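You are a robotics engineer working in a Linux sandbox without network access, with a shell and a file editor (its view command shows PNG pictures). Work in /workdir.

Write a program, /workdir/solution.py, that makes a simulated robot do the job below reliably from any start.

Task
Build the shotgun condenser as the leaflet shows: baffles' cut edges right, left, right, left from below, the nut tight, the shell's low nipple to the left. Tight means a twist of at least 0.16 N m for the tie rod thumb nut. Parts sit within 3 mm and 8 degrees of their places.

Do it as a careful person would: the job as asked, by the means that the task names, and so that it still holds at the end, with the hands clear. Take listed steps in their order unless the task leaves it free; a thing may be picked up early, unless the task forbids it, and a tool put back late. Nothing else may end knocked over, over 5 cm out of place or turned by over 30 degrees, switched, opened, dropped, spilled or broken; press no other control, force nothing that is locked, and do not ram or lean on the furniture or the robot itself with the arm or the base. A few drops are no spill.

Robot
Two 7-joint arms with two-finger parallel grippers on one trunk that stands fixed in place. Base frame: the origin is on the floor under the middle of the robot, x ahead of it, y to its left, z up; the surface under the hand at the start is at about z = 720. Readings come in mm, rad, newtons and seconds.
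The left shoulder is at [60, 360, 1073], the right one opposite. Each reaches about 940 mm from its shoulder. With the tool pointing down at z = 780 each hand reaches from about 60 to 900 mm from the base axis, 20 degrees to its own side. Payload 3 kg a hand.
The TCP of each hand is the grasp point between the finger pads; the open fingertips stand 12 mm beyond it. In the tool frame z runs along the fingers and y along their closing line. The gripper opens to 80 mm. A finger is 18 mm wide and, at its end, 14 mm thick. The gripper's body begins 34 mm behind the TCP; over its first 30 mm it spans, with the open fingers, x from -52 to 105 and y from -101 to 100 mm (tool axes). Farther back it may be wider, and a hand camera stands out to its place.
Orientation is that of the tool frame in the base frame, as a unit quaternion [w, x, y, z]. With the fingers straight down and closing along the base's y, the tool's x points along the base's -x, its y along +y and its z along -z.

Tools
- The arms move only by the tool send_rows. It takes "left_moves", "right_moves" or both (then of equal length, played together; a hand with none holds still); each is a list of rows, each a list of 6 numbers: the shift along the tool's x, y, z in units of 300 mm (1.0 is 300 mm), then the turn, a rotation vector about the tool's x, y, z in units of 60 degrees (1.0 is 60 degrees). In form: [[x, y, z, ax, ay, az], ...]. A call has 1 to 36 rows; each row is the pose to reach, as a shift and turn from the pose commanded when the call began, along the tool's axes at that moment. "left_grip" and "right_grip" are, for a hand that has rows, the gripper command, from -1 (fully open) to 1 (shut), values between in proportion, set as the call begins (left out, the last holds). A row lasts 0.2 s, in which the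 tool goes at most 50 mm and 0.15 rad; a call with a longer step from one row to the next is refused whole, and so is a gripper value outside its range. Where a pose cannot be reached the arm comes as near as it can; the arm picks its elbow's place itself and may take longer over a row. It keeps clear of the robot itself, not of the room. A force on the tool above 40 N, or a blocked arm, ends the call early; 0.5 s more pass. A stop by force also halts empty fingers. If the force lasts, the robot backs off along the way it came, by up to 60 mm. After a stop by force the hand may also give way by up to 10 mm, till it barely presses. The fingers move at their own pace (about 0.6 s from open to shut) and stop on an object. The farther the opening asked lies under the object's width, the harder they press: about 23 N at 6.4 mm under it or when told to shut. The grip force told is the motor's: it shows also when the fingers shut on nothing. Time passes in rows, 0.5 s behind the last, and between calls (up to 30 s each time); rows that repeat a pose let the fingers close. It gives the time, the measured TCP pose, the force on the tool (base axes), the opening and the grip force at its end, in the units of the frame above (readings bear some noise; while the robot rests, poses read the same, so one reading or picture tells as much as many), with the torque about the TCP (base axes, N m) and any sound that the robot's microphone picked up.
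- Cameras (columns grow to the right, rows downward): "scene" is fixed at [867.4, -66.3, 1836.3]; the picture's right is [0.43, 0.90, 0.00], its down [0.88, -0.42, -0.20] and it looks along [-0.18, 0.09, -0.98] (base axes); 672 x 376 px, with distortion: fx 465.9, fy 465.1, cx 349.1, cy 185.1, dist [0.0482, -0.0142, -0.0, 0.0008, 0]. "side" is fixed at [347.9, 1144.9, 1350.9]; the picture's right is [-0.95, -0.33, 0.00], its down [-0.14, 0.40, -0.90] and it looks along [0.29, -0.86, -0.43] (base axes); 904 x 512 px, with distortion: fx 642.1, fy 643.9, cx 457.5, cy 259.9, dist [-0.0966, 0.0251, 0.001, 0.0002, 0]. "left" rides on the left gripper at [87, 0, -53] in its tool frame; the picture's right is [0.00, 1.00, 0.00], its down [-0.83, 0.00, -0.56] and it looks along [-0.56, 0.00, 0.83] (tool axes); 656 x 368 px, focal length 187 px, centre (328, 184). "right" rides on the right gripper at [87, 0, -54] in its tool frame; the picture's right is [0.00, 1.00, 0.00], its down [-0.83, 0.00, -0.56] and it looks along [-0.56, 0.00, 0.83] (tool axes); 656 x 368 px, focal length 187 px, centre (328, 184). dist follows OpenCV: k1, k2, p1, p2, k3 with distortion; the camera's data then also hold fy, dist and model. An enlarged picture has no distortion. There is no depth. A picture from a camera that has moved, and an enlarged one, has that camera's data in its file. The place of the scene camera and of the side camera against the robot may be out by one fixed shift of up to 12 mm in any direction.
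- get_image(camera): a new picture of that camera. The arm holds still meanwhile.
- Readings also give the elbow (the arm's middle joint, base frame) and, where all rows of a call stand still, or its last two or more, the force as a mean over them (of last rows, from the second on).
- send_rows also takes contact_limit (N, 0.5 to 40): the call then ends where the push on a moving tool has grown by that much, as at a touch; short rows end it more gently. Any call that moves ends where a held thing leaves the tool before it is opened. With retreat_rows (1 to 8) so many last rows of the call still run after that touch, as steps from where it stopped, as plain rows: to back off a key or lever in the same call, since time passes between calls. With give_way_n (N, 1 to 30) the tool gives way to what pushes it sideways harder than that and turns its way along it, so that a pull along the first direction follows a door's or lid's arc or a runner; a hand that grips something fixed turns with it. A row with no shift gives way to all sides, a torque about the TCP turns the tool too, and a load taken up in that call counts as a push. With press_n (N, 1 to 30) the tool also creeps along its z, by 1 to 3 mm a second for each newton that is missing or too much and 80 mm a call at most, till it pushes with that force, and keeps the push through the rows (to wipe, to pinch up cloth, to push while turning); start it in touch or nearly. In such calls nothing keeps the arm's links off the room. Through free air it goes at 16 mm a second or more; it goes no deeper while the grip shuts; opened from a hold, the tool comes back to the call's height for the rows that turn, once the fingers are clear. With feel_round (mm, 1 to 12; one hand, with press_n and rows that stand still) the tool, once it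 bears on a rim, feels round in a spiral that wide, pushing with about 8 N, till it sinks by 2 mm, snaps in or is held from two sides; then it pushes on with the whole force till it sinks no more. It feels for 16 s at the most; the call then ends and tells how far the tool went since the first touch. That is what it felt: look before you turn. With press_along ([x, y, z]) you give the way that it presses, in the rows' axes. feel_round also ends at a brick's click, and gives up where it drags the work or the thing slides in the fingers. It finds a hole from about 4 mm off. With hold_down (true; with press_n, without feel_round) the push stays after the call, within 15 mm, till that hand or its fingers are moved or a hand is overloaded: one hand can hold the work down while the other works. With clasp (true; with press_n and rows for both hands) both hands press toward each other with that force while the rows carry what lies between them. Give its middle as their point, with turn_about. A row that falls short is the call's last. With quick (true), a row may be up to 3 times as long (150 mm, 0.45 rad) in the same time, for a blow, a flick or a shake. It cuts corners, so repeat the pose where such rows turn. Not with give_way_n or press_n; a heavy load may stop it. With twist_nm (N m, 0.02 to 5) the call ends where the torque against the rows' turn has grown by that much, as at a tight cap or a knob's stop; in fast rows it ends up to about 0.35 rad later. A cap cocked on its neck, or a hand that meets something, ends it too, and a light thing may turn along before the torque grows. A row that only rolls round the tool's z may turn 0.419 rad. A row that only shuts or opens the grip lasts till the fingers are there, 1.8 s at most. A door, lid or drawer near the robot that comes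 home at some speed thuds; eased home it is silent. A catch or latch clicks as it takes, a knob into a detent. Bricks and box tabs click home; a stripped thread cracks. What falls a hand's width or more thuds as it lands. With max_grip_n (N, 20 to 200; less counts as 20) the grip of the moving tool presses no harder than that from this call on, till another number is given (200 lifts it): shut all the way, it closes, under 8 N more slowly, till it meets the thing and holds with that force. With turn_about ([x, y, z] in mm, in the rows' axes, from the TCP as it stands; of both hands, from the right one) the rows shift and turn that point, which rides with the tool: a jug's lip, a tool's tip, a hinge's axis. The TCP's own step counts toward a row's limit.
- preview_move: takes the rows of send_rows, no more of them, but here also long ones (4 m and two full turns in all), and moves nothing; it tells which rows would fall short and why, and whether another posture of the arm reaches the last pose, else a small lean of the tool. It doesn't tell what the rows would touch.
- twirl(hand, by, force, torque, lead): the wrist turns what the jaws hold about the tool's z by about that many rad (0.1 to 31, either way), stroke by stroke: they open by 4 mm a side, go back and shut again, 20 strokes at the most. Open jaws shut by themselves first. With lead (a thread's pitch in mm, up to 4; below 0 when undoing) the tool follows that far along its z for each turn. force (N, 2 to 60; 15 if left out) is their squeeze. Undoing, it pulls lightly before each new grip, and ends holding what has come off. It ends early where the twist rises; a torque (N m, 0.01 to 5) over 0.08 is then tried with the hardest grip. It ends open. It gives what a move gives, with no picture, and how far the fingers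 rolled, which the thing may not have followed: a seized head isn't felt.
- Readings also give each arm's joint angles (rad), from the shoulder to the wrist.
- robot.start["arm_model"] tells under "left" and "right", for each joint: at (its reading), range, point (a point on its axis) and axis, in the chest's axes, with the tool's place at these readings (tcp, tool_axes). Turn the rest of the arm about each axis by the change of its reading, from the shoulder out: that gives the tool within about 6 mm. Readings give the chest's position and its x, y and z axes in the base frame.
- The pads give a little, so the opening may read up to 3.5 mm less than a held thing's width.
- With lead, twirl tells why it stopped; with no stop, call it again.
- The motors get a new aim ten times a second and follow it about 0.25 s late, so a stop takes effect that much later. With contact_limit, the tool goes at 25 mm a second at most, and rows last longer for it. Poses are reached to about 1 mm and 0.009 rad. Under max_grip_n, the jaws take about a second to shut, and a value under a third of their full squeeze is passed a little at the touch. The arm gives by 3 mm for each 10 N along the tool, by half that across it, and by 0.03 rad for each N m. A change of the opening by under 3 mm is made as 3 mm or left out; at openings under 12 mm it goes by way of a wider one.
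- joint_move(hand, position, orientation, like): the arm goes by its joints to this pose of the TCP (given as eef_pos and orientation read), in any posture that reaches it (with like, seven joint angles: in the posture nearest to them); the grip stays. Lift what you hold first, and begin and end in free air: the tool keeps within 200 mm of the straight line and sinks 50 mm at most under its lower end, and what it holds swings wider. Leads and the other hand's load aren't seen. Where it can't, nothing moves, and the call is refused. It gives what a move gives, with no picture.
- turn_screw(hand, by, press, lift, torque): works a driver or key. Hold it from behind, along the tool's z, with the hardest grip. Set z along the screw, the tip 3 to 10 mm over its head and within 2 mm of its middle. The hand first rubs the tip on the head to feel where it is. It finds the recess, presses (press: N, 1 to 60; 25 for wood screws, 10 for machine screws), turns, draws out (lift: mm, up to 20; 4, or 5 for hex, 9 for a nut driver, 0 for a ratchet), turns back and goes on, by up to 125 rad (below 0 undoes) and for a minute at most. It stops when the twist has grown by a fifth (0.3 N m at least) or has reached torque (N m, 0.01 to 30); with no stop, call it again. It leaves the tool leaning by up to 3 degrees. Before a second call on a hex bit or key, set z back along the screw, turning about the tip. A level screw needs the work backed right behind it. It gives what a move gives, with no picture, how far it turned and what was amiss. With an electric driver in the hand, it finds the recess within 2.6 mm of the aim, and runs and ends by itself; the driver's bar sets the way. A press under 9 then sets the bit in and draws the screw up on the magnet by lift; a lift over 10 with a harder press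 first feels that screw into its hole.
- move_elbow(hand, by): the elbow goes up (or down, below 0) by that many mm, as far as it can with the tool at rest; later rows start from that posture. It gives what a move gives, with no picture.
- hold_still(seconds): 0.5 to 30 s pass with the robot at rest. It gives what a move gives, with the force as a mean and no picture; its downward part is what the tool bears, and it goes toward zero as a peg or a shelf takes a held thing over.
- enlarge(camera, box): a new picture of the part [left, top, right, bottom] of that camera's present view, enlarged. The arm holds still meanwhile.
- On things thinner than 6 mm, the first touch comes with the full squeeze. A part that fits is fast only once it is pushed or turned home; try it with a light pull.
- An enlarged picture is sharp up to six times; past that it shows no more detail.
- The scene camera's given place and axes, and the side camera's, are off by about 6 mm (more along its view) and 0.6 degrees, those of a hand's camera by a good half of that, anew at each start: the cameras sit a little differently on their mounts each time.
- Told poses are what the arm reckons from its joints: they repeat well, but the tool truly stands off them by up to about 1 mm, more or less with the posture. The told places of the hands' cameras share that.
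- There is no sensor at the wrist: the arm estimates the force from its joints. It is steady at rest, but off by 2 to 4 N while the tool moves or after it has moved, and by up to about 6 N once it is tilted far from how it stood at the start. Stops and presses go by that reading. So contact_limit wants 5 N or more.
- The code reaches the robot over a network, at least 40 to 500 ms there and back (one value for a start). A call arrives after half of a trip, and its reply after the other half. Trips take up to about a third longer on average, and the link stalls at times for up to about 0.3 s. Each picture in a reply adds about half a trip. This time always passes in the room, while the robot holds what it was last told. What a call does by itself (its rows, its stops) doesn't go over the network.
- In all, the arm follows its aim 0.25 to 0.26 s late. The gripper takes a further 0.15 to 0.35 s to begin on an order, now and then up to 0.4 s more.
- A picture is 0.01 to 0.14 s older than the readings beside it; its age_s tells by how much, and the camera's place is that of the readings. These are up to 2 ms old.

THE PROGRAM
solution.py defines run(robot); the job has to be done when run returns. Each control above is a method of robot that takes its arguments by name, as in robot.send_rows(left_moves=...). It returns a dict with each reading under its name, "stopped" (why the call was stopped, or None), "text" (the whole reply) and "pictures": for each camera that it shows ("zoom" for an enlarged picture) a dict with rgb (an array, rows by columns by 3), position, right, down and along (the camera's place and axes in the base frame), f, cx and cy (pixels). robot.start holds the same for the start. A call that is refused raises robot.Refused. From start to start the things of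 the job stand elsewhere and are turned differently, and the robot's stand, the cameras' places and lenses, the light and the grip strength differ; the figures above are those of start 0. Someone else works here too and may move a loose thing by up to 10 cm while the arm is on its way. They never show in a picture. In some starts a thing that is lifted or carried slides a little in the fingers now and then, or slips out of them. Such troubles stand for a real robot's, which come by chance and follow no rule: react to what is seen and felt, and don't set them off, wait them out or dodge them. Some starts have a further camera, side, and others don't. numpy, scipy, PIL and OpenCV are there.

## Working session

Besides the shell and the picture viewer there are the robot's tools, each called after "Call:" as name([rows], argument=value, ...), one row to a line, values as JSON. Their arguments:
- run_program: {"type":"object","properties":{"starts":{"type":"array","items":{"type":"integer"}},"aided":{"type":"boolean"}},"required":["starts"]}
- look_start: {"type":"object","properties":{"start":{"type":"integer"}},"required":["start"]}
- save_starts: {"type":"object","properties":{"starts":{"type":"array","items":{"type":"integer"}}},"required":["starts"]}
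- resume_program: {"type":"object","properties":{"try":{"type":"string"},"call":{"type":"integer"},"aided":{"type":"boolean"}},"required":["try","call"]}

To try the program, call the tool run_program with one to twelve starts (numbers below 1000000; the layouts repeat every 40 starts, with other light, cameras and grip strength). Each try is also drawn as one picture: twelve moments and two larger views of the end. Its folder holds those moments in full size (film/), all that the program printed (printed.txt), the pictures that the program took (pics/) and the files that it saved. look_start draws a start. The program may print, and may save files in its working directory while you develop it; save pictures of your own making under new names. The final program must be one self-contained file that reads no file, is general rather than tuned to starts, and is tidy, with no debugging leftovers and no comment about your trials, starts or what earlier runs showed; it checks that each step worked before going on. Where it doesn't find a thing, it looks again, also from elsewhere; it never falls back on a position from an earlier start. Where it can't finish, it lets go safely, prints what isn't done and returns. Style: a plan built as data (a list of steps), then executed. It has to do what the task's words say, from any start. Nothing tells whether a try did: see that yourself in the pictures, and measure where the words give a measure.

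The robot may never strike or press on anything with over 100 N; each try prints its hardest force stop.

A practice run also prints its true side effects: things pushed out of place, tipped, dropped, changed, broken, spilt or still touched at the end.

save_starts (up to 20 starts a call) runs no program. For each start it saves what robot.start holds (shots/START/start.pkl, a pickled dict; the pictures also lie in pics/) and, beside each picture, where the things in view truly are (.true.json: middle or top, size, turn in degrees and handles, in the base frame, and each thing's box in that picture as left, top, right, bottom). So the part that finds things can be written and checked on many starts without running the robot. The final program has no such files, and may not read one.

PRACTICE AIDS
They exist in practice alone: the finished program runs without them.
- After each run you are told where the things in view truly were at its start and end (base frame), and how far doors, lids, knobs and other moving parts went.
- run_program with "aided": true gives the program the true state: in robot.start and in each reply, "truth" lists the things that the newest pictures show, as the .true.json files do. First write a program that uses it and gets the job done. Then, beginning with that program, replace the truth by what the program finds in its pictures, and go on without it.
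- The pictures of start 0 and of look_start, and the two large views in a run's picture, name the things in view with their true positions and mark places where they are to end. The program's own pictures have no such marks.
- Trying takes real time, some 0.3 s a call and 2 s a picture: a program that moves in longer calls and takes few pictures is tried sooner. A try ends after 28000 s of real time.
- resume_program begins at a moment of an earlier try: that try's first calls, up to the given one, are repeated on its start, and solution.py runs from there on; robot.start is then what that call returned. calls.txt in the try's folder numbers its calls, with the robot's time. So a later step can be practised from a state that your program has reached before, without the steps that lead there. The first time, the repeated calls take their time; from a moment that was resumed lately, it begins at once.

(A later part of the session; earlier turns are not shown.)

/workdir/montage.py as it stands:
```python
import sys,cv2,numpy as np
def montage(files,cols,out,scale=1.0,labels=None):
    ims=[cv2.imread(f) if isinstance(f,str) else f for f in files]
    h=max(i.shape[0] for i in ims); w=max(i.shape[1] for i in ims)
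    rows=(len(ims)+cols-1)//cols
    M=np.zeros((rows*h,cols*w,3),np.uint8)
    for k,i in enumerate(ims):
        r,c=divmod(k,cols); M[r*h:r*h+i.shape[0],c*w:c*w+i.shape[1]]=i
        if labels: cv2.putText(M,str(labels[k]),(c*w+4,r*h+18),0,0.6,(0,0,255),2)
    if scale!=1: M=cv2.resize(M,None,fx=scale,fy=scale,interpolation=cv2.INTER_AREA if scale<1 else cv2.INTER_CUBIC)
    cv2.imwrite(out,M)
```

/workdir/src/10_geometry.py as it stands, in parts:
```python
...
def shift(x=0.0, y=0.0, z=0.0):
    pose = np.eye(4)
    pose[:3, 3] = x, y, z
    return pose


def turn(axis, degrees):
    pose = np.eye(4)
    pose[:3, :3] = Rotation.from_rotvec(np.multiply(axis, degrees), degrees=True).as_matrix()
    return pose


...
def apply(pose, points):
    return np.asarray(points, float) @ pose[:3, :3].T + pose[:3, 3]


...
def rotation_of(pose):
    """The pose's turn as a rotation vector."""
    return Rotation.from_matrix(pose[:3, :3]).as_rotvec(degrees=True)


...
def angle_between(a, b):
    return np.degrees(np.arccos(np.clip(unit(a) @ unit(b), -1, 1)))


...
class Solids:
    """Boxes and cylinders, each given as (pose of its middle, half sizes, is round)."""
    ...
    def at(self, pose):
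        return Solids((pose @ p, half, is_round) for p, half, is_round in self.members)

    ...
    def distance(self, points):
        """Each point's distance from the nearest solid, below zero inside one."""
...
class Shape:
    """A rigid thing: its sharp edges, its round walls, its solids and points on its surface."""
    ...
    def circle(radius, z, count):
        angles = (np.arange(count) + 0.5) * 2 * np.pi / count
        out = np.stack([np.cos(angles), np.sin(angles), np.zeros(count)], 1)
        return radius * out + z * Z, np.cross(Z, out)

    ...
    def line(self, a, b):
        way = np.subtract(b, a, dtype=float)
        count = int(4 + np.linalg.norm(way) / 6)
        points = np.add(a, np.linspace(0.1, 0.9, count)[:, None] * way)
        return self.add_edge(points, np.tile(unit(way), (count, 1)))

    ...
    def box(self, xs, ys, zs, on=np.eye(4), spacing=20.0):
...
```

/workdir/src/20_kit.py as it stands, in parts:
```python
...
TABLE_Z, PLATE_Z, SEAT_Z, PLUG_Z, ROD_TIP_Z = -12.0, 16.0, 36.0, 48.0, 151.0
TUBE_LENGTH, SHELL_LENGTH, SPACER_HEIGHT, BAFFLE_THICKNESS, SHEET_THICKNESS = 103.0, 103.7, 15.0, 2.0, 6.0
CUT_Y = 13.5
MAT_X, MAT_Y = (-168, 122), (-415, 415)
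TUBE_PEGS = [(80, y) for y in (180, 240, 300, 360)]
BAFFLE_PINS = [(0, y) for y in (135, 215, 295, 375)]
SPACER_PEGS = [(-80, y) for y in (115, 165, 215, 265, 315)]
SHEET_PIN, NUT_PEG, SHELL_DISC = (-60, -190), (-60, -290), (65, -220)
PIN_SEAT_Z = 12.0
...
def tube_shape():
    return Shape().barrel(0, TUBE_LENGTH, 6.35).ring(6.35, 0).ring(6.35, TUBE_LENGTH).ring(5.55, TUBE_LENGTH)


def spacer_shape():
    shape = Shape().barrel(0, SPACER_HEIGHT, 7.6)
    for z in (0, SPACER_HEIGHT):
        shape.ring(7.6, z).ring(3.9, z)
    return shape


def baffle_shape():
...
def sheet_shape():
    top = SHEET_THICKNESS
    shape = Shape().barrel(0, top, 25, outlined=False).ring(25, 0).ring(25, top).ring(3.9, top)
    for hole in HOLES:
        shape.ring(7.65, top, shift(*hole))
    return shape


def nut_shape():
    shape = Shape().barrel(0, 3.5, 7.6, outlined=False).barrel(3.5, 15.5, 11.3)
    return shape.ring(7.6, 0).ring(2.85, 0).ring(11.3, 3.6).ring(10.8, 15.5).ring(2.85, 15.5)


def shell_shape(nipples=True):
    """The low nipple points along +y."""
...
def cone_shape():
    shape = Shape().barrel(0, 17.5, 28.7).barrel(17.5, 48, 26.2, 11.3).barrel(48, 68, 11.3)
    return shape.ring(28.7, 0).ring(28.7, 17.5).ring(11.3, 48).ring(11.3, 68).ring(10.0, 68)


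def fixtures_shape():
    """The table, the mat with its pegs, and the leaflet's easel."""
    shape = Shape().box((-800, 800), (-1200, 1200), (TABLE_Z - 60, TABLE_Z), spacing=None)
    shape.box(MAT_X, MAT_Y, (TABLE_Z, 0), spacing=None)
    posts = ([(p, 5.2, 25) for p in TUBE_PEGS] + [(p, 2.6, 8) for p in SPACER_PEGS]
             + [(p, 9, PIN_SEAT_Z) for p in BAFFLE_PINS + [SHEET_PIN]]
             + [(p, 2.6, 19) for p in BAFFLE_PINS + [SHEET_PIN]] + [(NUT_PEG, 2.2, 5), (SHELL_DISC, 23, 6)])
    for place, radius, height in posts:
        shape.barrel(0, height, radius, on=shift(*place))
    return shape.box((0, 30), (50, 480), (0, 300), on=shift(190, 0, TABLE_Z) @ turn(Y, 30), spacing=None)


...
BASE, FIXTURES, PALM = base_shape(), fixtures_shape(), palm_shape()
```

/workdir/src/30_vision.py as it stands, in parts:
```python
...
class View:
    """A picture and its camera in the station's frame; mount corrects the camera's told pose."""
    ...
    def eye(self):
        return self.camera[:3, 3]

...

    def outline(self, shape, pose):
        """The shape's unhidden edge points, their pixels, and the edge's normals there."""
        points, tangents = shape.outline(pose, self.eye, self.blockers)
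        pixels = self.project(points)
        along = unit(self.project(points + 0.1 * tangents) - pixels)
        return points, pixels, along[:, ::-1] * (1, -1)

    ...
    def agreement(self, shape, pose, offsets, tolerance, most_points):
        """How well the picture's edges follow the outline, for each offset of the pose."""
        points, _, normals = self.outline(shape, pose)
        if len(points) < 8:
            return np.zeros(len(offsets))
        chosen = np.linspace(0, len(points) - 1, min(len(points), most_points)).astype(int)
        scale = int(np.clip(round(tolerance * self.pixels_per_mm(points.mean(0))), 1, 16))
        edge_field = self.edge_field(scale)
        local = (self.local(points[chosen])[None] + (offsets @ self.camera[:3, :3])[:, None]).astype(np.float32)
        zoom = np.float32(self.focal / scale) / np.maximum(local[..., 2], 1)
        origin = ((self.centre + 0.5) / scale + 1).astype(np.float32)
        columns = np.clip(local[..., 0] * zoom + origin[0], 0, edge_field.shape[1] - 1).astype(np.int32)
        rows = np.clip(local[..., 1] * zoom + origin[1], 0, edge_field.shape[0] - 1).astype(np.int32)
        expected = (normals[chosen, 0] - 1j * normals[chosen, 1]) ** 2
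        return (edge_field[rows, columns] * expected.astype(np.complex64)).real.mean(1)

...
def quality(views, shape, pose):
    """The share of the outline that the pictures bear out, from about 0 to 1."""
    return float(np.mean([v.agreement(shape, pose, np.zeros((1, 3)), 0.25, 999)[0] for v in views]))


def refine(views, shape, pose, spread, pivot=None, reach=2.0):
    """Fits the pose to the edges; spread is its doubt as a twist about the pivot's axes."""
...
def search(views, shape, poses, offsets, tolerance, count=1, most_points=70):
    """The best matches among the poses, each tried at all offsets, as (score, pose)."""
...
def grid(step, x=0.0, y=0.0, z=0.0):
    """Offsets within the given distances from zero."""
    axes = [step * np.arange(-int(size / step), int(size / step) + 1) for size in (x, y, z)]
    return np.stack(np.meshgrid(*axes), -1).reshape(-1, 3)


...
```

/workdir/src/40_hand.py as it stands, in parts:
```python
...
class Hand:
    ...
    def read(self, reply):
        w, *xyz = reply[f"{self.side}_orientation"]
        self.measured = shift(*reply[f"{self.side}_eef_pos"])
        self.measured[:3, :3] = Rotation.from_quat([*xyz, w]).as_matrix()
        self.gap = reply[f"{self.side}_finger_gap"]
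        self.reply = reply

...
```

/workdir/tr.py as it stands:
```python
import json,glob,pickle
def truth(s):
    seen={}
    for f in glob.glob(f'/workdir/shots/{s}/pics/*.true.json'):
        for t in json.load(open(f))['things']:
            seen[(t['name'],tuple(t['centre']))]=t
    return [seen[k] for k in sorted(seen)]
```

```bash
cd /workdir; for d in runs/009* runs/01[0-2]*; do echo $d; cat $d/notes.txt; done
```

```text
runs/009_start16
   0.0 c0 p-1 wall 1798156617.54
   0.0 c0 p-1 0.73 [ 732.5 -100.   732.     0.     0.     0. ]
   0.0 c0 p-1 reach 154.23
   2.5 c2 p0 reach 95.25
   5.4 c4 p1 reach 154.23
   8.3 c6 p2 reach 215.14
  11.2 c8 p3 right [734.9 -94.8 732.1   0.    0.   -0. ] [ 1.8  1.8 -3.5 -0.1  0.1  0.1] [0.89, 0.84, 0.87, 0.84] 0.29
  22.1 c23 p15 reach 61.75
  25.2 c25 p16 reach 2.85
  28.4 c27 p17 reach 61.75
  31.4 c29 p18 reach 122.11
  34.4 c31 p19 left [734.3 -95.  730.9  -0.    0.1   0.1] [ 2.7 -0.2 -4.5  0.   0.  -0.2] [0.87, 0.8, 0.78, 0.78] 0.28
  39.4 c42 p27 (368, 656, 3) 343.5
  39.4 c43 p27 (368, 656, 3) 458.1
  39.4 c43 p27 wall 53.18
runs/009_start19
   0.0 c0 p-1 wall 1798156620.82
   0.0 c0 p-1 0.61 [732.5 -90.  732.    0.    0.    0. ]
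   0.0 c0 p-1 reach 150.59
   2.4 c2 p0 reach 91.62
   5.5 c4 p1 reach 150.59
   8.6 c6 p2 reach 211.47
  11.7 c8 p3 right [734.6 -94.4 732.6  -0.    0.   -0.1] [-3.7 -0.9 -0.3 -0.1 -0.1  0.5] [0.83, 0.81, 0.8, 0.78] 0.27
  23.9 c23 p15 reach 62.39
  27.0 c25 p16 reach 3.5
  30.2 c27 p17 reach 62.39
  33.3 c29 p18 reach 122.75
  37.2 c31 p19 left [733.7 -95.4 730.7  -0.    0.   -0.3] [-2.4 -1.1 -1.3  0.  -0.5  0.3] [0.85, 0.8, 0.76, 0.78] 0.31
  43.7 c42 p27 (368, 656, 3) 343.5
  43.7 c43 p27 (368, 656, 3) 458.1
  43.7 c43 p27 wall 56.05
runs/009_start23
   0.0 c0 p-1 wall 1798156618.74
   0.0 c0 p-1 0.66 [787.5  10.  732.    0.    0.    0. ]
   0.0 c0 p-1 reach 59.69
   2.5 c2 p0 reach 0.8
   5.6 c4 p1 reach 59.69
   8.6 c6 p2 reach 119.98
  11.5 c8 p3 right [784.8   6.2 732.7   0.1   0.   -0. ] [-4.  -1.7  2.3 -0.1  0.  -0.1] [0.9, 0.87, 0.86, 0.86] 0.27
  21.9 c23 p15 reach 68.66
  24.6 c25 p16 reach 9.74
  27.5 c27 p17 reach 68.66
  30.4 c29 p18 reach 129.15
  33.5 c31 p19 left [784.1   4.1 731.    0.1   0.1  -0.2] [ 1.2 -1.  -2.8  0.2  0.1 -0.2] [0.88, 0.85, 0.82, 0.82] 0.26
  38.9 c42 p27 (368, 656, 3) 343.5
  38.9 c43 p27 (368, 656, 3) 458.1
  38.9 c43 p27 wall 47.64
runs/009_start4
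   0.0 c0 p-1 wall 1798156617.66
   0.0 c0 p-1 0.72 [632.5 -55.  732.    0.    0.    0. ]
   0.0 c0 p-1 reach 225.92
   2.3 c2 p0 reach 166.87
   5.0 c4 p1 reach 225.92
   7.8 c6 p2 reach 287.46
  10.6 c8 p3 right [634.9 -45.7 732.3  -0.1   0.1   0.1] [ 3.   2.  -3.7 -0.2  0.6 -0.4] [0.89, 0.8, 0.84, 0.8] 0.31
  18.5 c23 p15 reach 171.38
  20.9 c25 p16 reach 112.38
  23.6 c27 p17 reach 171.38
  26.4 c29 p18 reach 232.47
  29.1 c31 p19 left [634.7 -45.5 731.3  -0.1   0.2  -0.2] [ 1.5  4.5  7.   0.2 -0.4  0.1] [0.86, 0.79, 0.8, 0.8] 0.26
  34.1 c42 p27 (368, 656, 3) 343.5
  34.1 c43 p27 (368, 656, 3) 458.1
  34.1 c43 p27 wall 45.75
runs/01[0-2]*cat: 'runs/01[0-2]*/notes.txt': No such file or directory
```

```bash
cd /workdir; cat > dev.py <<'E'
import glob,json,pickle,time,sys
import numpy as np, cv2
from montage import montage
exec(''.join(open(p).read()+'\n' for p in sorted(glob.glob('src/[0-9]*.py'))))
np.set_printoptions(precision=2,suppress=True,linewidth=170)
def show(p): return np.r_[p[:3, 3], rotation_of(p)].round(1)
def note(*a): pass
class Run:
    def __init__(s,d):
        s.d=d if d.startswith('runs') else sorted(glob.glob(f'runs/*_start{d}'))[-1]
        s.log=pickle.load(open(s.d+'/log.pkl','rb')); s.files=sorted(glob.glob(s.d+'/pics/*_zoom.png'),key=lambda f:int(f.split('/')[-1].split('_')[0]))
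    def pic(s,k):
        p=json.load(open(s.files[k][:-3]+'json')); p['rgb']=cv2.imread(s.files[k])[:,:,::-1].copy(); return p
    def view(s,k):
        l=s.log[k]; return View(s.pic(k),l['station'],l['mount'],Solids(l['blockers']))
    def img(s,k): return cv2.imread(s.files[k])
def overlay(im,v,shape,pose,col=(255,0,0),k=1):
    for p in v.outline(shape,pose)[1]:
        if abs(p).max()<4000: cv2.circle(im,(int((p[0]+.5)*k*8-4),int((p[1]+.5)*k*8-4)),7,col,-1,cv2.LINE_AA,3)
    return im
E
python3 - <<'E'
from dev import *
r=Run('4'); ks=[4,5,6,7,8,9,20,21,22,23]
montage([r.img(k) for k in ks],3,'v/a.png',0.8,labels=ks)
E
```

```text
(no output)
```

View /workdir/v/a.png

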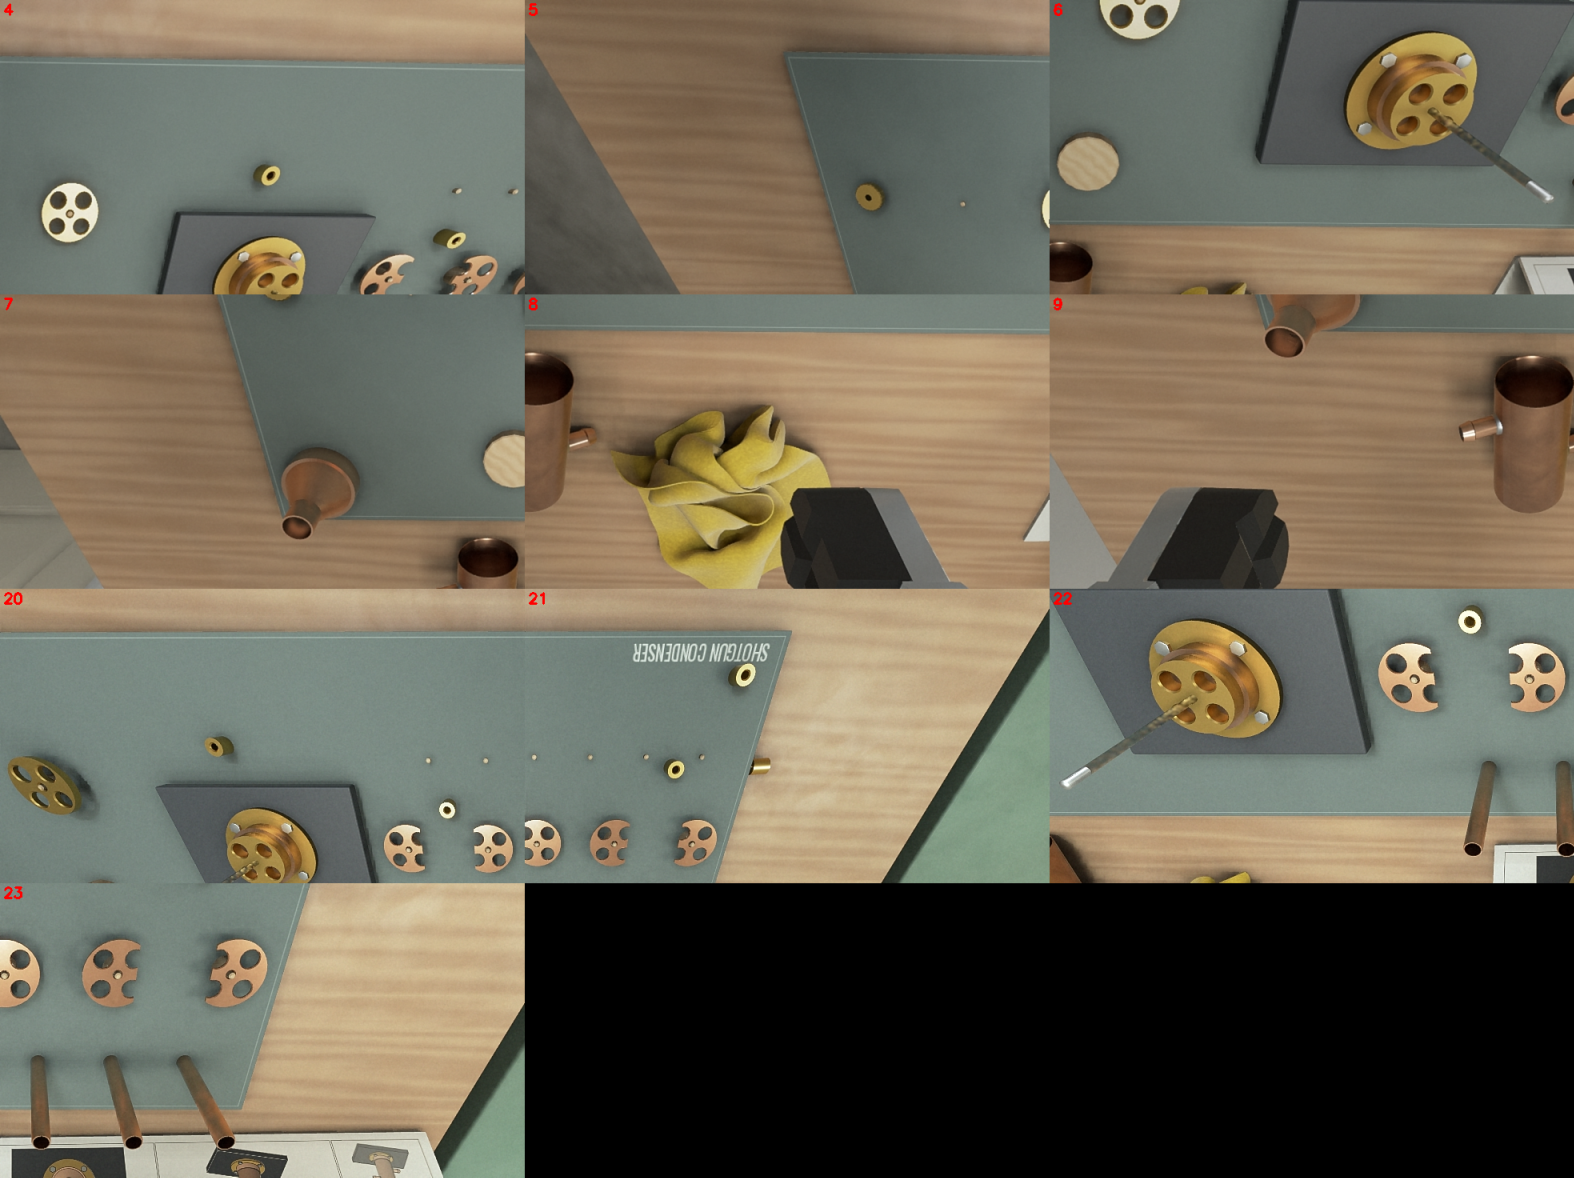

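```bash
cd /workdir; python3 - <<'E'
from dev import *
# peg positions and part dimensions from the tiles
r=Run('4')
def hit(v,uv,z):
    d=v.camera[:3,:3]@np.r_[(np.array(uv)-v.centre)/v.focal,1]; return v.eye+d*(z-v.eye[2])/d[2]
v=r.view(20); print([hit(v,np.array(p)/0.8,6).round(1) for p in((428,760-589),(486,760-589))])
v=r.view(21); print([hit(v,np.array(p)/0.8,6).round(1) for p in((534-525,757-589),(590-525,757-589),(646-525,757-589),(701-525,757-589))])
print('mat corner',hit(v,np.array((791-525,631-589))/0.8,0))
v=r.view(23); print('mat corner',hit(v,np.array((241,1108-883))/0.8,0), 'easel', hit(v,np.array((430,1133-883))/0.8,-12))
v=r.view(5); print('mat corner',hit(v,np.array((787-525,53))/0.8,0),'peg',hit(v,np.array((963-525,204))/0.8,4))
v=r.view(8); print('cloth',[hit(v,np.array(p)/0.8,0).round() for p in((610-525,452-295),(770-525,405-295),(830-525,480-295),(700-525,585-295))])
ims=[]
for k in (22,23,7,9):
    v=r.view(k); im=cv2.resize(r.img(k),None,fx=1.3,fy=1.3,interpolation=cv2.INTER_CUBIC)
    for y,a in ((135,0),(215,180),(295,0),(375,180)): overlay(im,v,baffle_shape(),shift(0,y,12)@turn(Z,a),k=1.3)
    for p in TUBE_PEGS: overlay(im,v,tube_shape(),shift(*p,0),k=1.3)
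    overlay(im,v,cone_shape(),shift(722-635,-420+45,0),k=1.3); overlay(im,v,BASE,np.eye(4),k=1.3)
    ims.append(im)
montage(ims,2,'v/a.png')
E
```

```text
[array([-82. , 162.6,   6. ]), array([-81.9, 214.8,   6. ])]
[array([-80.9, 213.1,   6. ]), array([-80.8, 264.8,   6. ]), array([-80.6, 316.4,   6. ]), array([-80.5, 366.9,   6. ])]
mat corner [-169.47  417.7     0.  ]
mat corner [127.24 417.26   0.  ] easel [164.74 606.13 -12.  ]
mat corner [-169.49 -416.15    0.  ] peg [ -60.58 -289.57    4.  ]
cloth [array([ 243., -185.,    0.]), array([194., -73.,   0.]), array([273., -11.,   0.]), array([413., -95.,   0.])]
```

View /workdir/v/a.png

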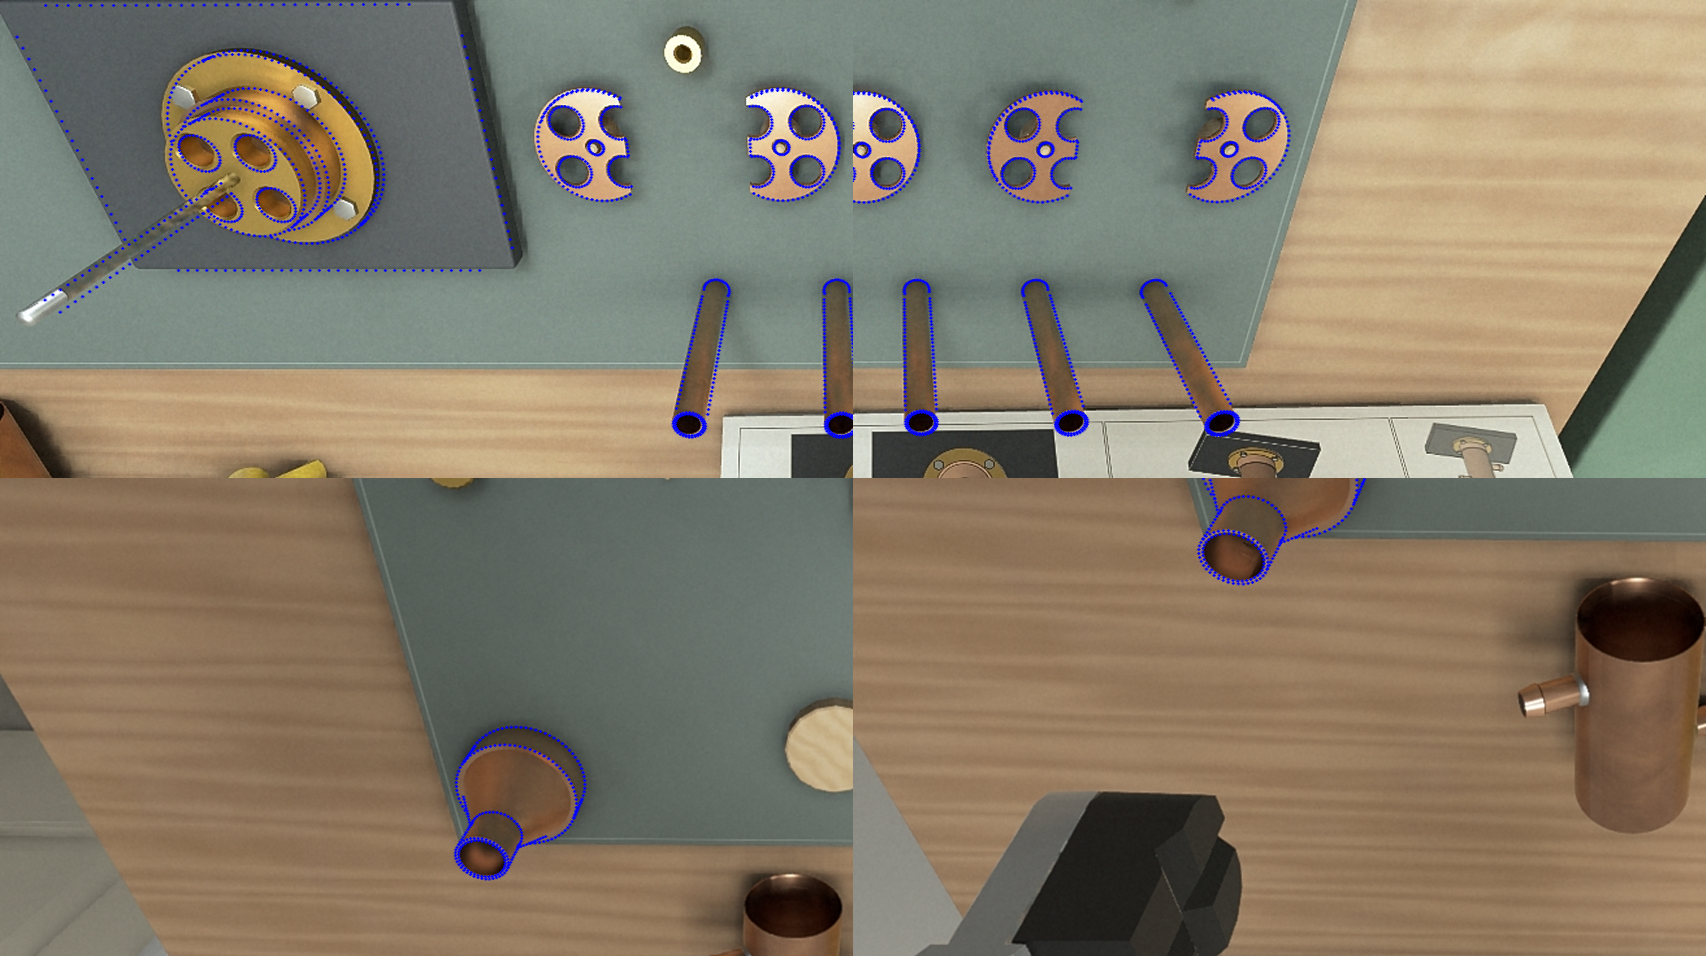

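```bash
cd /workdir; python3 - <<'E'
from dev import *
ims=[]
for s in (4,16,19,23,0,2,7,11,13):
    d=pickle.load(open(f'shots/{s}/start.pkl','rb')); 
    from tr import truth
    sh=[t for t in truth(s) if t['name']=='brass tube sheet'][0]; B=np.array(sh['centre'][:2])+[60,190]
    v=View(d['pictures']['left'],shift(*B,732),np.eye(4)); im=d['pictures']['left']['rgb'][:,:,::-1].copy()
    S=Shape().line((165,-100,-12),(165,700,-12))
    for y in (100,200,300,400,500,600): S.line((140,y,-12),(165,y,-12))
    ims.append(overlay(im,v,S,np.eye(4)))
montage(ims,3,'v/a.png',0.8)
E
```

```text
(no output)
```

View /workdir/v/a.png

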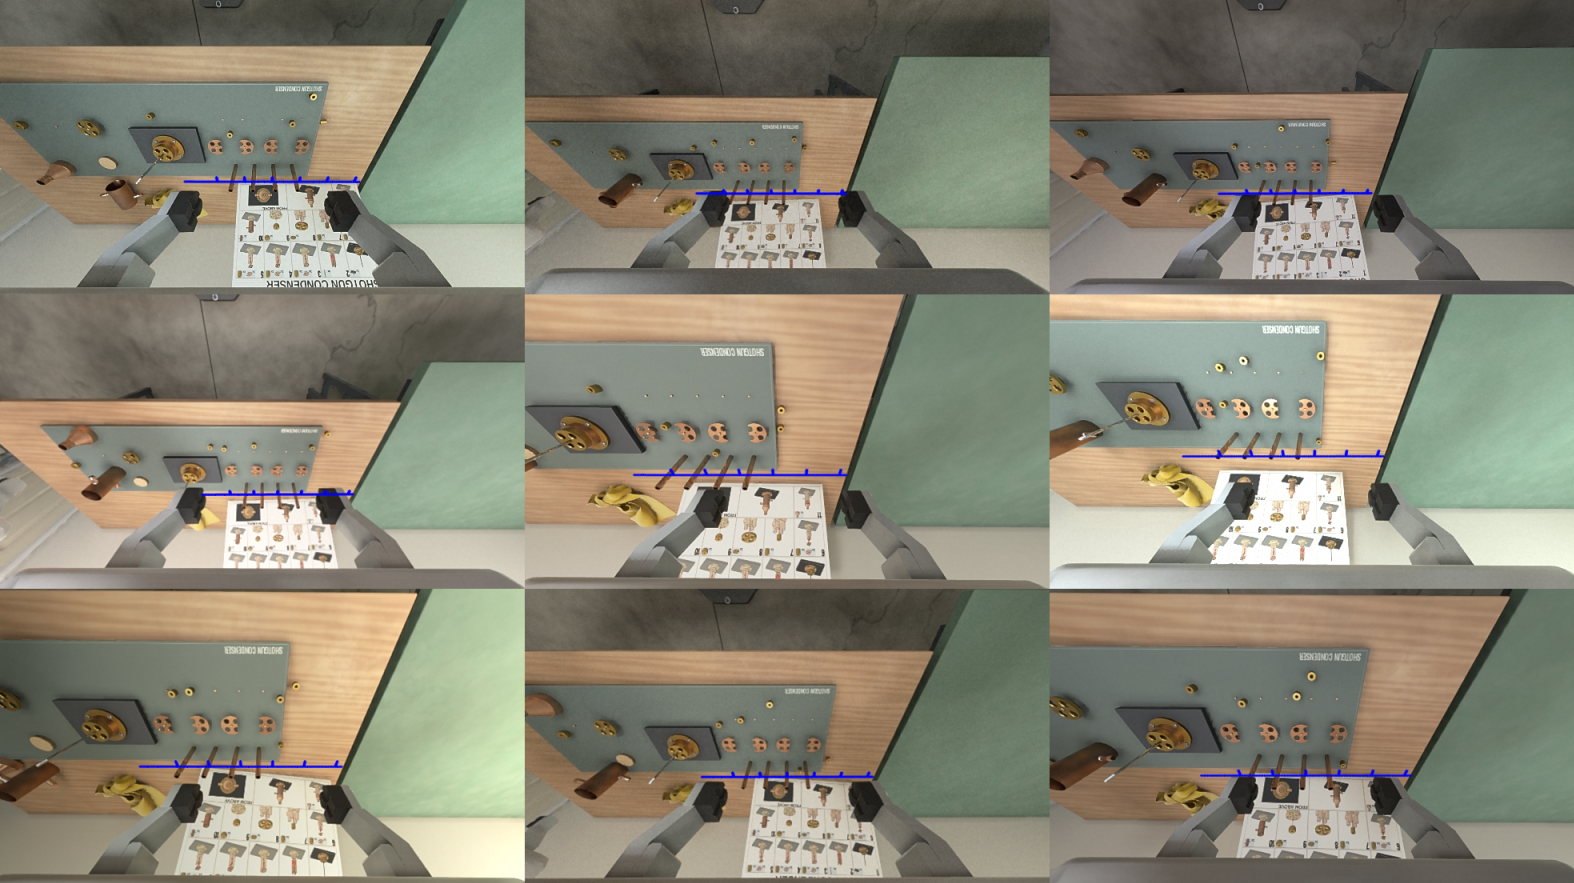

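```bash
cd /workdir; python3 - <<'E'
p='src/20_kit.py'; s=open(p).read()
s=s.replace("MAT_X, MAT_Y = (-168, 122), (-415, 415)","MAT_X, MAT_Y = (-170, 126), (-417, 417)")
s=s.replace("for y in (115, 165, 215, 265, 315)]","for y in (165, 215, 265, 315, 365)]")
s=s.replace('''    return shape.box((0, 30), (50, 480), (0, 300), on=shift(190, 0, TABLE_Z) @ turn(Y, 30), spacing=None)
''','''    return shape.box((0, 30), (70, 700), (0, 300), on=shift(165, 0, TABLE_Z) @ turn(Y, 30), spacing=None)
''')
s=s.replace("the leaflet's easel.","the room that the leaflet's easel may take.")
s=s.rstrip('\n')+'''


@dataclass
class Kind:
    """A kind of part: how it looks, how it can lie and how it can be held."""
    name: str
    shape: Shape
    height: float
    width: float
    attitudes: dict
    holds: tuple
    tolerance: float
    period: float = 0.0
    reversible: bool = True
    plain: Shape = None

    @property
    def middle(self):
        return self.height / 2 * Z

    def rests(self):
        """Its poses on a level top, with its middle over the origin."""
        for tilt, yaws in self.attitudes.items():
            for yaw in yaws:
                pose = turn(Z, yaw) @ turn(X, tilt) @ shift(*-self.middle)
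                yield shift(z=-apply(pose, self.shape.cloud)[:, 2].min()) @ pose


TUBE = Kind("tube", tube_shape(), TUBE_LENGTH, 12.7, {0: [0], 90: range(0, 180, 6)}, (101, 97), 2.0)
SPACER = Kind("spacer", spacer_shape(), SPACER_HEIGHT, 15.2, {0: [0], 90: range(0, 180, 15)}, (18, 21, 11), 1.2)
BAFFLE = Kind("baffle", baffle_shape(), BAFFLE_THICKNESS, 49.6, {0: range(0, 360, 15)}, (5, 9, 12.5), 1.5, 360)
SHEET = Kind("tube sheet", sheet_shape(), SHEET_THICKNESS, 50.0, {0: range(0, 90, 15)}, (7, 13), 1.5, 90)
NUT = Kind("thumb nut", nut_shape(), 15.5, 22.6, {0: [0], 180: [0], 90: range(0, 360, 20)}, (16,), 1.2,
           reversible=False)
SHELL = Kind("shell", shell_shape(), SHELL_LENGTH, 53.6, {0: [0], 90: range(0, 180, 6)}, (97, 102), 2.0, 360,
             plain=shell_shape(nipples=False))
CONE = Kind("cone", cone_shape(), 68.0, 22.6, {0: [0], 16: range(0, 360, 45), 109: range(0, 360, 15)}, (63,), 2.0,
            reversible=False)


@dataclass(eq=False)
class Part:
    kind: Kind
    pose: np.ndarray

    @property
    def middle(self):
        return apply(self.pose, self.kind.middle)

    @property
    def cloud(self):
        return apply(self.pose, self.kind.shape.cloud)

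    @property
    def solids(self):
        return self.kind.shape.solids.at(self.pose)
'''
open(p,'w').write(s)
p='src/30_vision.py'; s=open(p).read()
s=s.replace('''    def outline(self, shape, pose):
        """The shape's unhidden edge points, their pixels, and the edge's normals there."""
        points, tangents = shape.outline(pose, self.eye, self.blockers)
''','''    def outline(self, shape, pose, blocked=True):
        """The shape's unhidden edge points, their pixels, and the edge's normals there."""
        points, tangents = shape.outline(pose, self.eye, self.blockers if blocked else None)
''')
s=s.replace('''        points, _, normals = self.outline(shape, pose)
        if len(points) < 8:''','''        points, _, normals = self.outline(shape, pose, blocked=offsets.ptp() < 40 if False else np.ptp(offsets) < 40)
        if len(points) < 8:''').replace("offsets.ptp() < 40 if False else ","")
open(p,'w').write(s)
E
cat > src/35_finding.py <<'E'
# ---------------------------------------------------------------- finding parts

GROUND = FIXTURES.solids + BASE.solids
LEVELS = (TABLE_Z, 0.0, 6.0, PIN_SEAT_Z, PLATE_Z)


def evidence(view, part):
    """The match of a part, marked down where much of it is hidden."""
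    shape = part.kind.shape
    shown, whole = (len(view.outline(shape, part.pose, blocked)[0]) for blocked in (True, False))
    return quality([view], shape, part.pose) * min(1.0, shown / (0.6 * whole))


def best_of(view, parts):
    return max(((evidence(view, part), part) for part in parts), key=lambda match: match[0])


def borne(view, part):
    """The part, slid along the line of sight onto each top that can bear it."""
    sight = part.middle - view.eye
    for level in LEVELS:
        moved = Part(part.kind, shift(*sight * (level - part.cloud[:, 2].min()) / sight[2]) @ part.pose)
        gap = GROUND.distance(moved.cloud).min()
        if gap > -5 and min(gap, GROUND.distance(moved.pose[None, :3, 3])[0]) < 1.5:
            yield moved


def spun(view, part):
    """The part, turned about its axis to where its side features match best."""
    if part.kind.plain is None:
        return part
    spins = [part.pose @ turn(Z, angle) for angle in range(0, 360, 4)]
    pose = search([view], part.kind.shape, spins, np.zeros((1, 3)), 1.2, most_points=999)[0][1]
    return Part(part.kind, refine([view], part.kind.shape, pose, (0, 0, 0, 0, 0, 5)))


def settled(view, rough):
    """The best fit near a rough pose, as (evidence, part): on a level top or else in any attitude."""
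    kind, shape = rough.kind, rough.kind.plain or rough.kind.shape

    def fit(part, spread):
        return Part(kind, refine([view], shape, part.pose, spread, shift(*part.middle), 1.5 * kind.tolerance))

    score, level = best_of(view, [fit(part, (3, 3, 0.3, 0, 0, 8)) for part in list(borne(view, rough)) or [rough]])
    free_score, free = best_of(view, [fit(fit(level, (3, 3, 3, 8, 8, 8)), (3, 3, 3, 8, 8, 8))])
    return best_of(view, [spun(view, free if free_score > score + 0.08 else level)])


def spot(view, kind, middle, half, rests, count):
    """Likely parts of a kind in an area, as (evidence, part), the likeliest first."""
    pieces = np.ceil(np.divide(half, 50)).astype(int)
    size = np.divide(half, pieces)
    places = [np.add(middle, (2 * np.array(k) + 1) * size - half) for k in np.ndindex(*pieces)]
    poses = [shift(*place) @ rest for place in places for rest in rests]
    offsets = grid(kind.tolerance, *size + kind.tolerance)
    rough = []
    for score, pose in search([view], kind.plain or kind.shape, poses, offsets, kind.tolerance, count=3):
        part = Part(kind, pose)
        if score < 0.2 or len(rough) == count:
            break
        if all(np.linalg.norm(part.middle - other.middle) > 3 * kind.tolerance for other in rough):
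            rough.append(part)
    return sorted((settled(view, part) for part in rough), key=lambda match: -match[0])
E
cat > t3.py <<'E'
from dev import *
from tr import truth
NAMES={'brass spacer':SPACER,'vapour tube':TUBE,'cut baffle':BAFFLE,'brass tube sheet':SHEET,'condenser shell':SHELL,'inlet cone':CONE}
for s in sys.argv[1:]:
    r=Run(s); T=truth(int(s)); print('start',s)
    known=GROUND
    for k0,side,xs,kinds in((4,-1,(-200,-30,140),(NUT,SHELL,CONE,SHEET)),(20,1,(-200,-30),(SPACER,TUBE,BAFFLE))):
        for kind in kinds:
            out=[]; t=time.time(); k=k0
            for x0 in xs:
                for y0 in(-60,230):
                    v=r.view(k); v.blockers=v.blockers+known; st=r.log[k]['station']; k+=1
                    for sc,p in spot(v,kind,(x0+85,side*(y0+145)),(85,145),list(kind.rests()),6):
                        m=apply(st,p.middle); d=[np.linalg.norm(m-t_['centre']) for t_ in T if NAMES[t_['name']] is kind]
                        out.append((round(sc,2),round(min(d)) if d else p.middle.round().astype(int).tolist(),round(angle_between(p.pose[:3,2],Z))))
            print(' ',kind.name,round(time.time()-t,1),sorted(out,key=lambda a:-a[0])[:9 if kind in(SPACER,TUBE,BAFFLE) else 4])
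E
sed -i 's/^@dataclass$/@dataclass(eq=False)/' src/20_kit.py; python3 t3.py 4 16 19 23
```

```text
start 4
  thumb nut 10.1 [(0.93, [-65, -378, -4], 0), (0.69, [-93, -21, 8], 180), (0.64, [-36, -1, 28], 97), (0.57, [130, -403, 8], 180)]
  shell 19.8 [(0.38, 82, 86), (0.38, 80, 94), (0.33, 287, 90), (0.27, 281, 3)]
  cone 8.4 [(0.79, 1, 0), (0.43, 23, 109), (0.42, 234, 0), (0.41, 164, 0)]
  tube sheet 4.2 [(0.99, 2, 0), (0.56, 130, 4), (0.42, 12, 0), (0.36, 13, 0)]
  spacer 4.5 [(0.99, 13, 0), (0.99, 13, 0), (0.98, 13, 0), (0.86, 2, 0), (0.78, 192, 90), (0.74, 149, 90), (0.74, 192, 90), (0.71, 182, 90), (0.7, 144, 90)]
  tube 4.6 [(0.89, 16, 0), (0.85, 2, 0), (0.84, 17, 0), (0.84, 16, 0), (0.71, 111, 90), (0.7, 65, 90), (0.61, 165, 0), (0.56, 51, 90), (0.55, 36, 90)]
  baffle 6.1 [(0.97, 7, 0), (0.97, 4, 0), (0.97, 9, 0), (0.94, 9, 0), (0.37, 72, 0), (0.36, 141, 0), (0.36, 26, 0), (0.35, 19, 0), (0.33, 158, 0)]
start 16
  thumb nut 9.2 [(0.96, [-100, -373, -4], 0), (0.53, [32, -17, 27], 93), (0.51, [-48, -201, 8], 180), (0.5, [-160, -382, 12], 95)]
  shell 19.7 [(0.54, 0, 0), (0.5, 179, 95), (0.46, 181, 95), (0.36, 334, 90)]
  cone 8.5 [(0.72, 1, 16), (0.71, 1, 16), (0.53, 3, 17), (0.44, 343, 109)]
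  tube sheet 4.2 [(0.98, 6, 0), (0.36, 13, 0), (0.32, 13, 0), (0.21, 22, 0)]
  spacer 4.4 [(0.99, 13, 0), (0.99, 13, 0), (0.99, 13, 0), (0.97, 14, 0), (0.84, 2, 0), (0.77, 247, 90), (0.77, 254, 90), (0.74, 46, 94), (0.74, 253, 90)]
  tube 4.7 [(0.91, 16, 0), (0.9, 16, 0), (0.9, 16, 0), (0.88, 17, 0), (0.65, 64, 90), (0.63, 110, 90), (0.59, 192, 2), (0.57, 42, 90), (0.55, 59, 90)]
  baffle 6.3 [(0.96, 8, 0), (0.96, 6, 0), (0.94, 9, 0), (0.93, 8, 0), (0.36, 25, 0), (0.28, 134, 0), (0.28, 30, 0), (0.28, 25, 0), (0.26, 95, 0)]
start 19
  thumb nut 9.0 [(0.96, [-135, -332, -4], 0), (0.57, [-160, -376, 11], 94), (0.53, [-49, -205, 11], 92), (0.53, [8, -374, 11], 90)]
  shell 19.1 [(0.52, 15, 0), (0.34, 209, 95), (0.29, 79, 90), (0.27, 227, 90)]
  cone 8.5 [(0.72, 2, 0), (0.48, 146, 0), (0.48, 395, 109), (0.43, 144, 16)]
  tube sheet 4.1 [(0.99, 2, 0), (0.32, 22, 0), (0.3, 21, 0), (0.28, 12, 0)]
  spacer 4.3 [(0.99, 13, 0), (0.99, 13, 0), (0.99, 13, 0), (0.87, 15, 0), (0.76, 52, 94), (0.76, 145, 90), (0.75, 71, 94), (0.7, 61, 94), (0.7, 152, 90)]
  tube 4.5 [(0.91, 16, 0), (0.9, 16, 0), (0.82, 1, 0), (0.8, 17, 0), (0.74, 97, 90), (0.72, 57, 90), (0.71, 109, 90), (0.6, 230, 4), (0.55, 42, 90)]
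  baffle 5.9 [(0.97, 8, 0), (0.96, 6, 0), (0.95, 10, 0), (0.94, 8, 0), (0.36, 72, 0), (0.36, 24, 4), (0.33, 17, 0), (0.29, 26, 0), (0.28, 14, 0)]
start 23
  thumb nut 9.1 [(0.89, [-16, -409, -4], 0), (0.59, [10, -293, 10], 82), (0.55, [-159, -283, 11], 90), (0.52, [-142, -307, 8], 0)]
  shell 19.5 [(0.71, 2, 0), (0.34, 152, 0), (0.29, 159, 0), (0.27, 203, 92)]
  cone 8.8 [(0.92, 2, 0), (0.48, 340, 109), (0.43, 137, 2), (0.41, 223, 109)]
  tube sheet 4.5 [(0.98, 6, 0), (0.38, 131, 0), (0.34, 129, 0), (0.31, 12, 0)]
  spacer 4.4 [(0.99, 12, 0), (0.98, 13, 0), (0.98, 14, 0), (0.98, 13, 0), (0.87, 2, 0), (0.77, 220, 90), (0.75, 62, 93), (0.74, 58, 93), (0.74, 247, 90)]
  tube 4.7 [(0.9, 14, 1), (0.86, 15, 0), (0.85, 15, 0), (0.77, 1, 0), (0.7, 110, 90), (0.68, 197, 0), (0.65, 57, 90), (0.6, 50, 90), (0.58, 59, 90)]
  baffle 6.2 [(0.97, 10, 0), (0.97, 8, 0), (0.95, 9, 0), (0.95, 8, 0), (0.34, 155, 0), (0.34, 25, 0), (0.31, 15, 0), (0.31, 16, 0), (0.3, 170, 0)]
```

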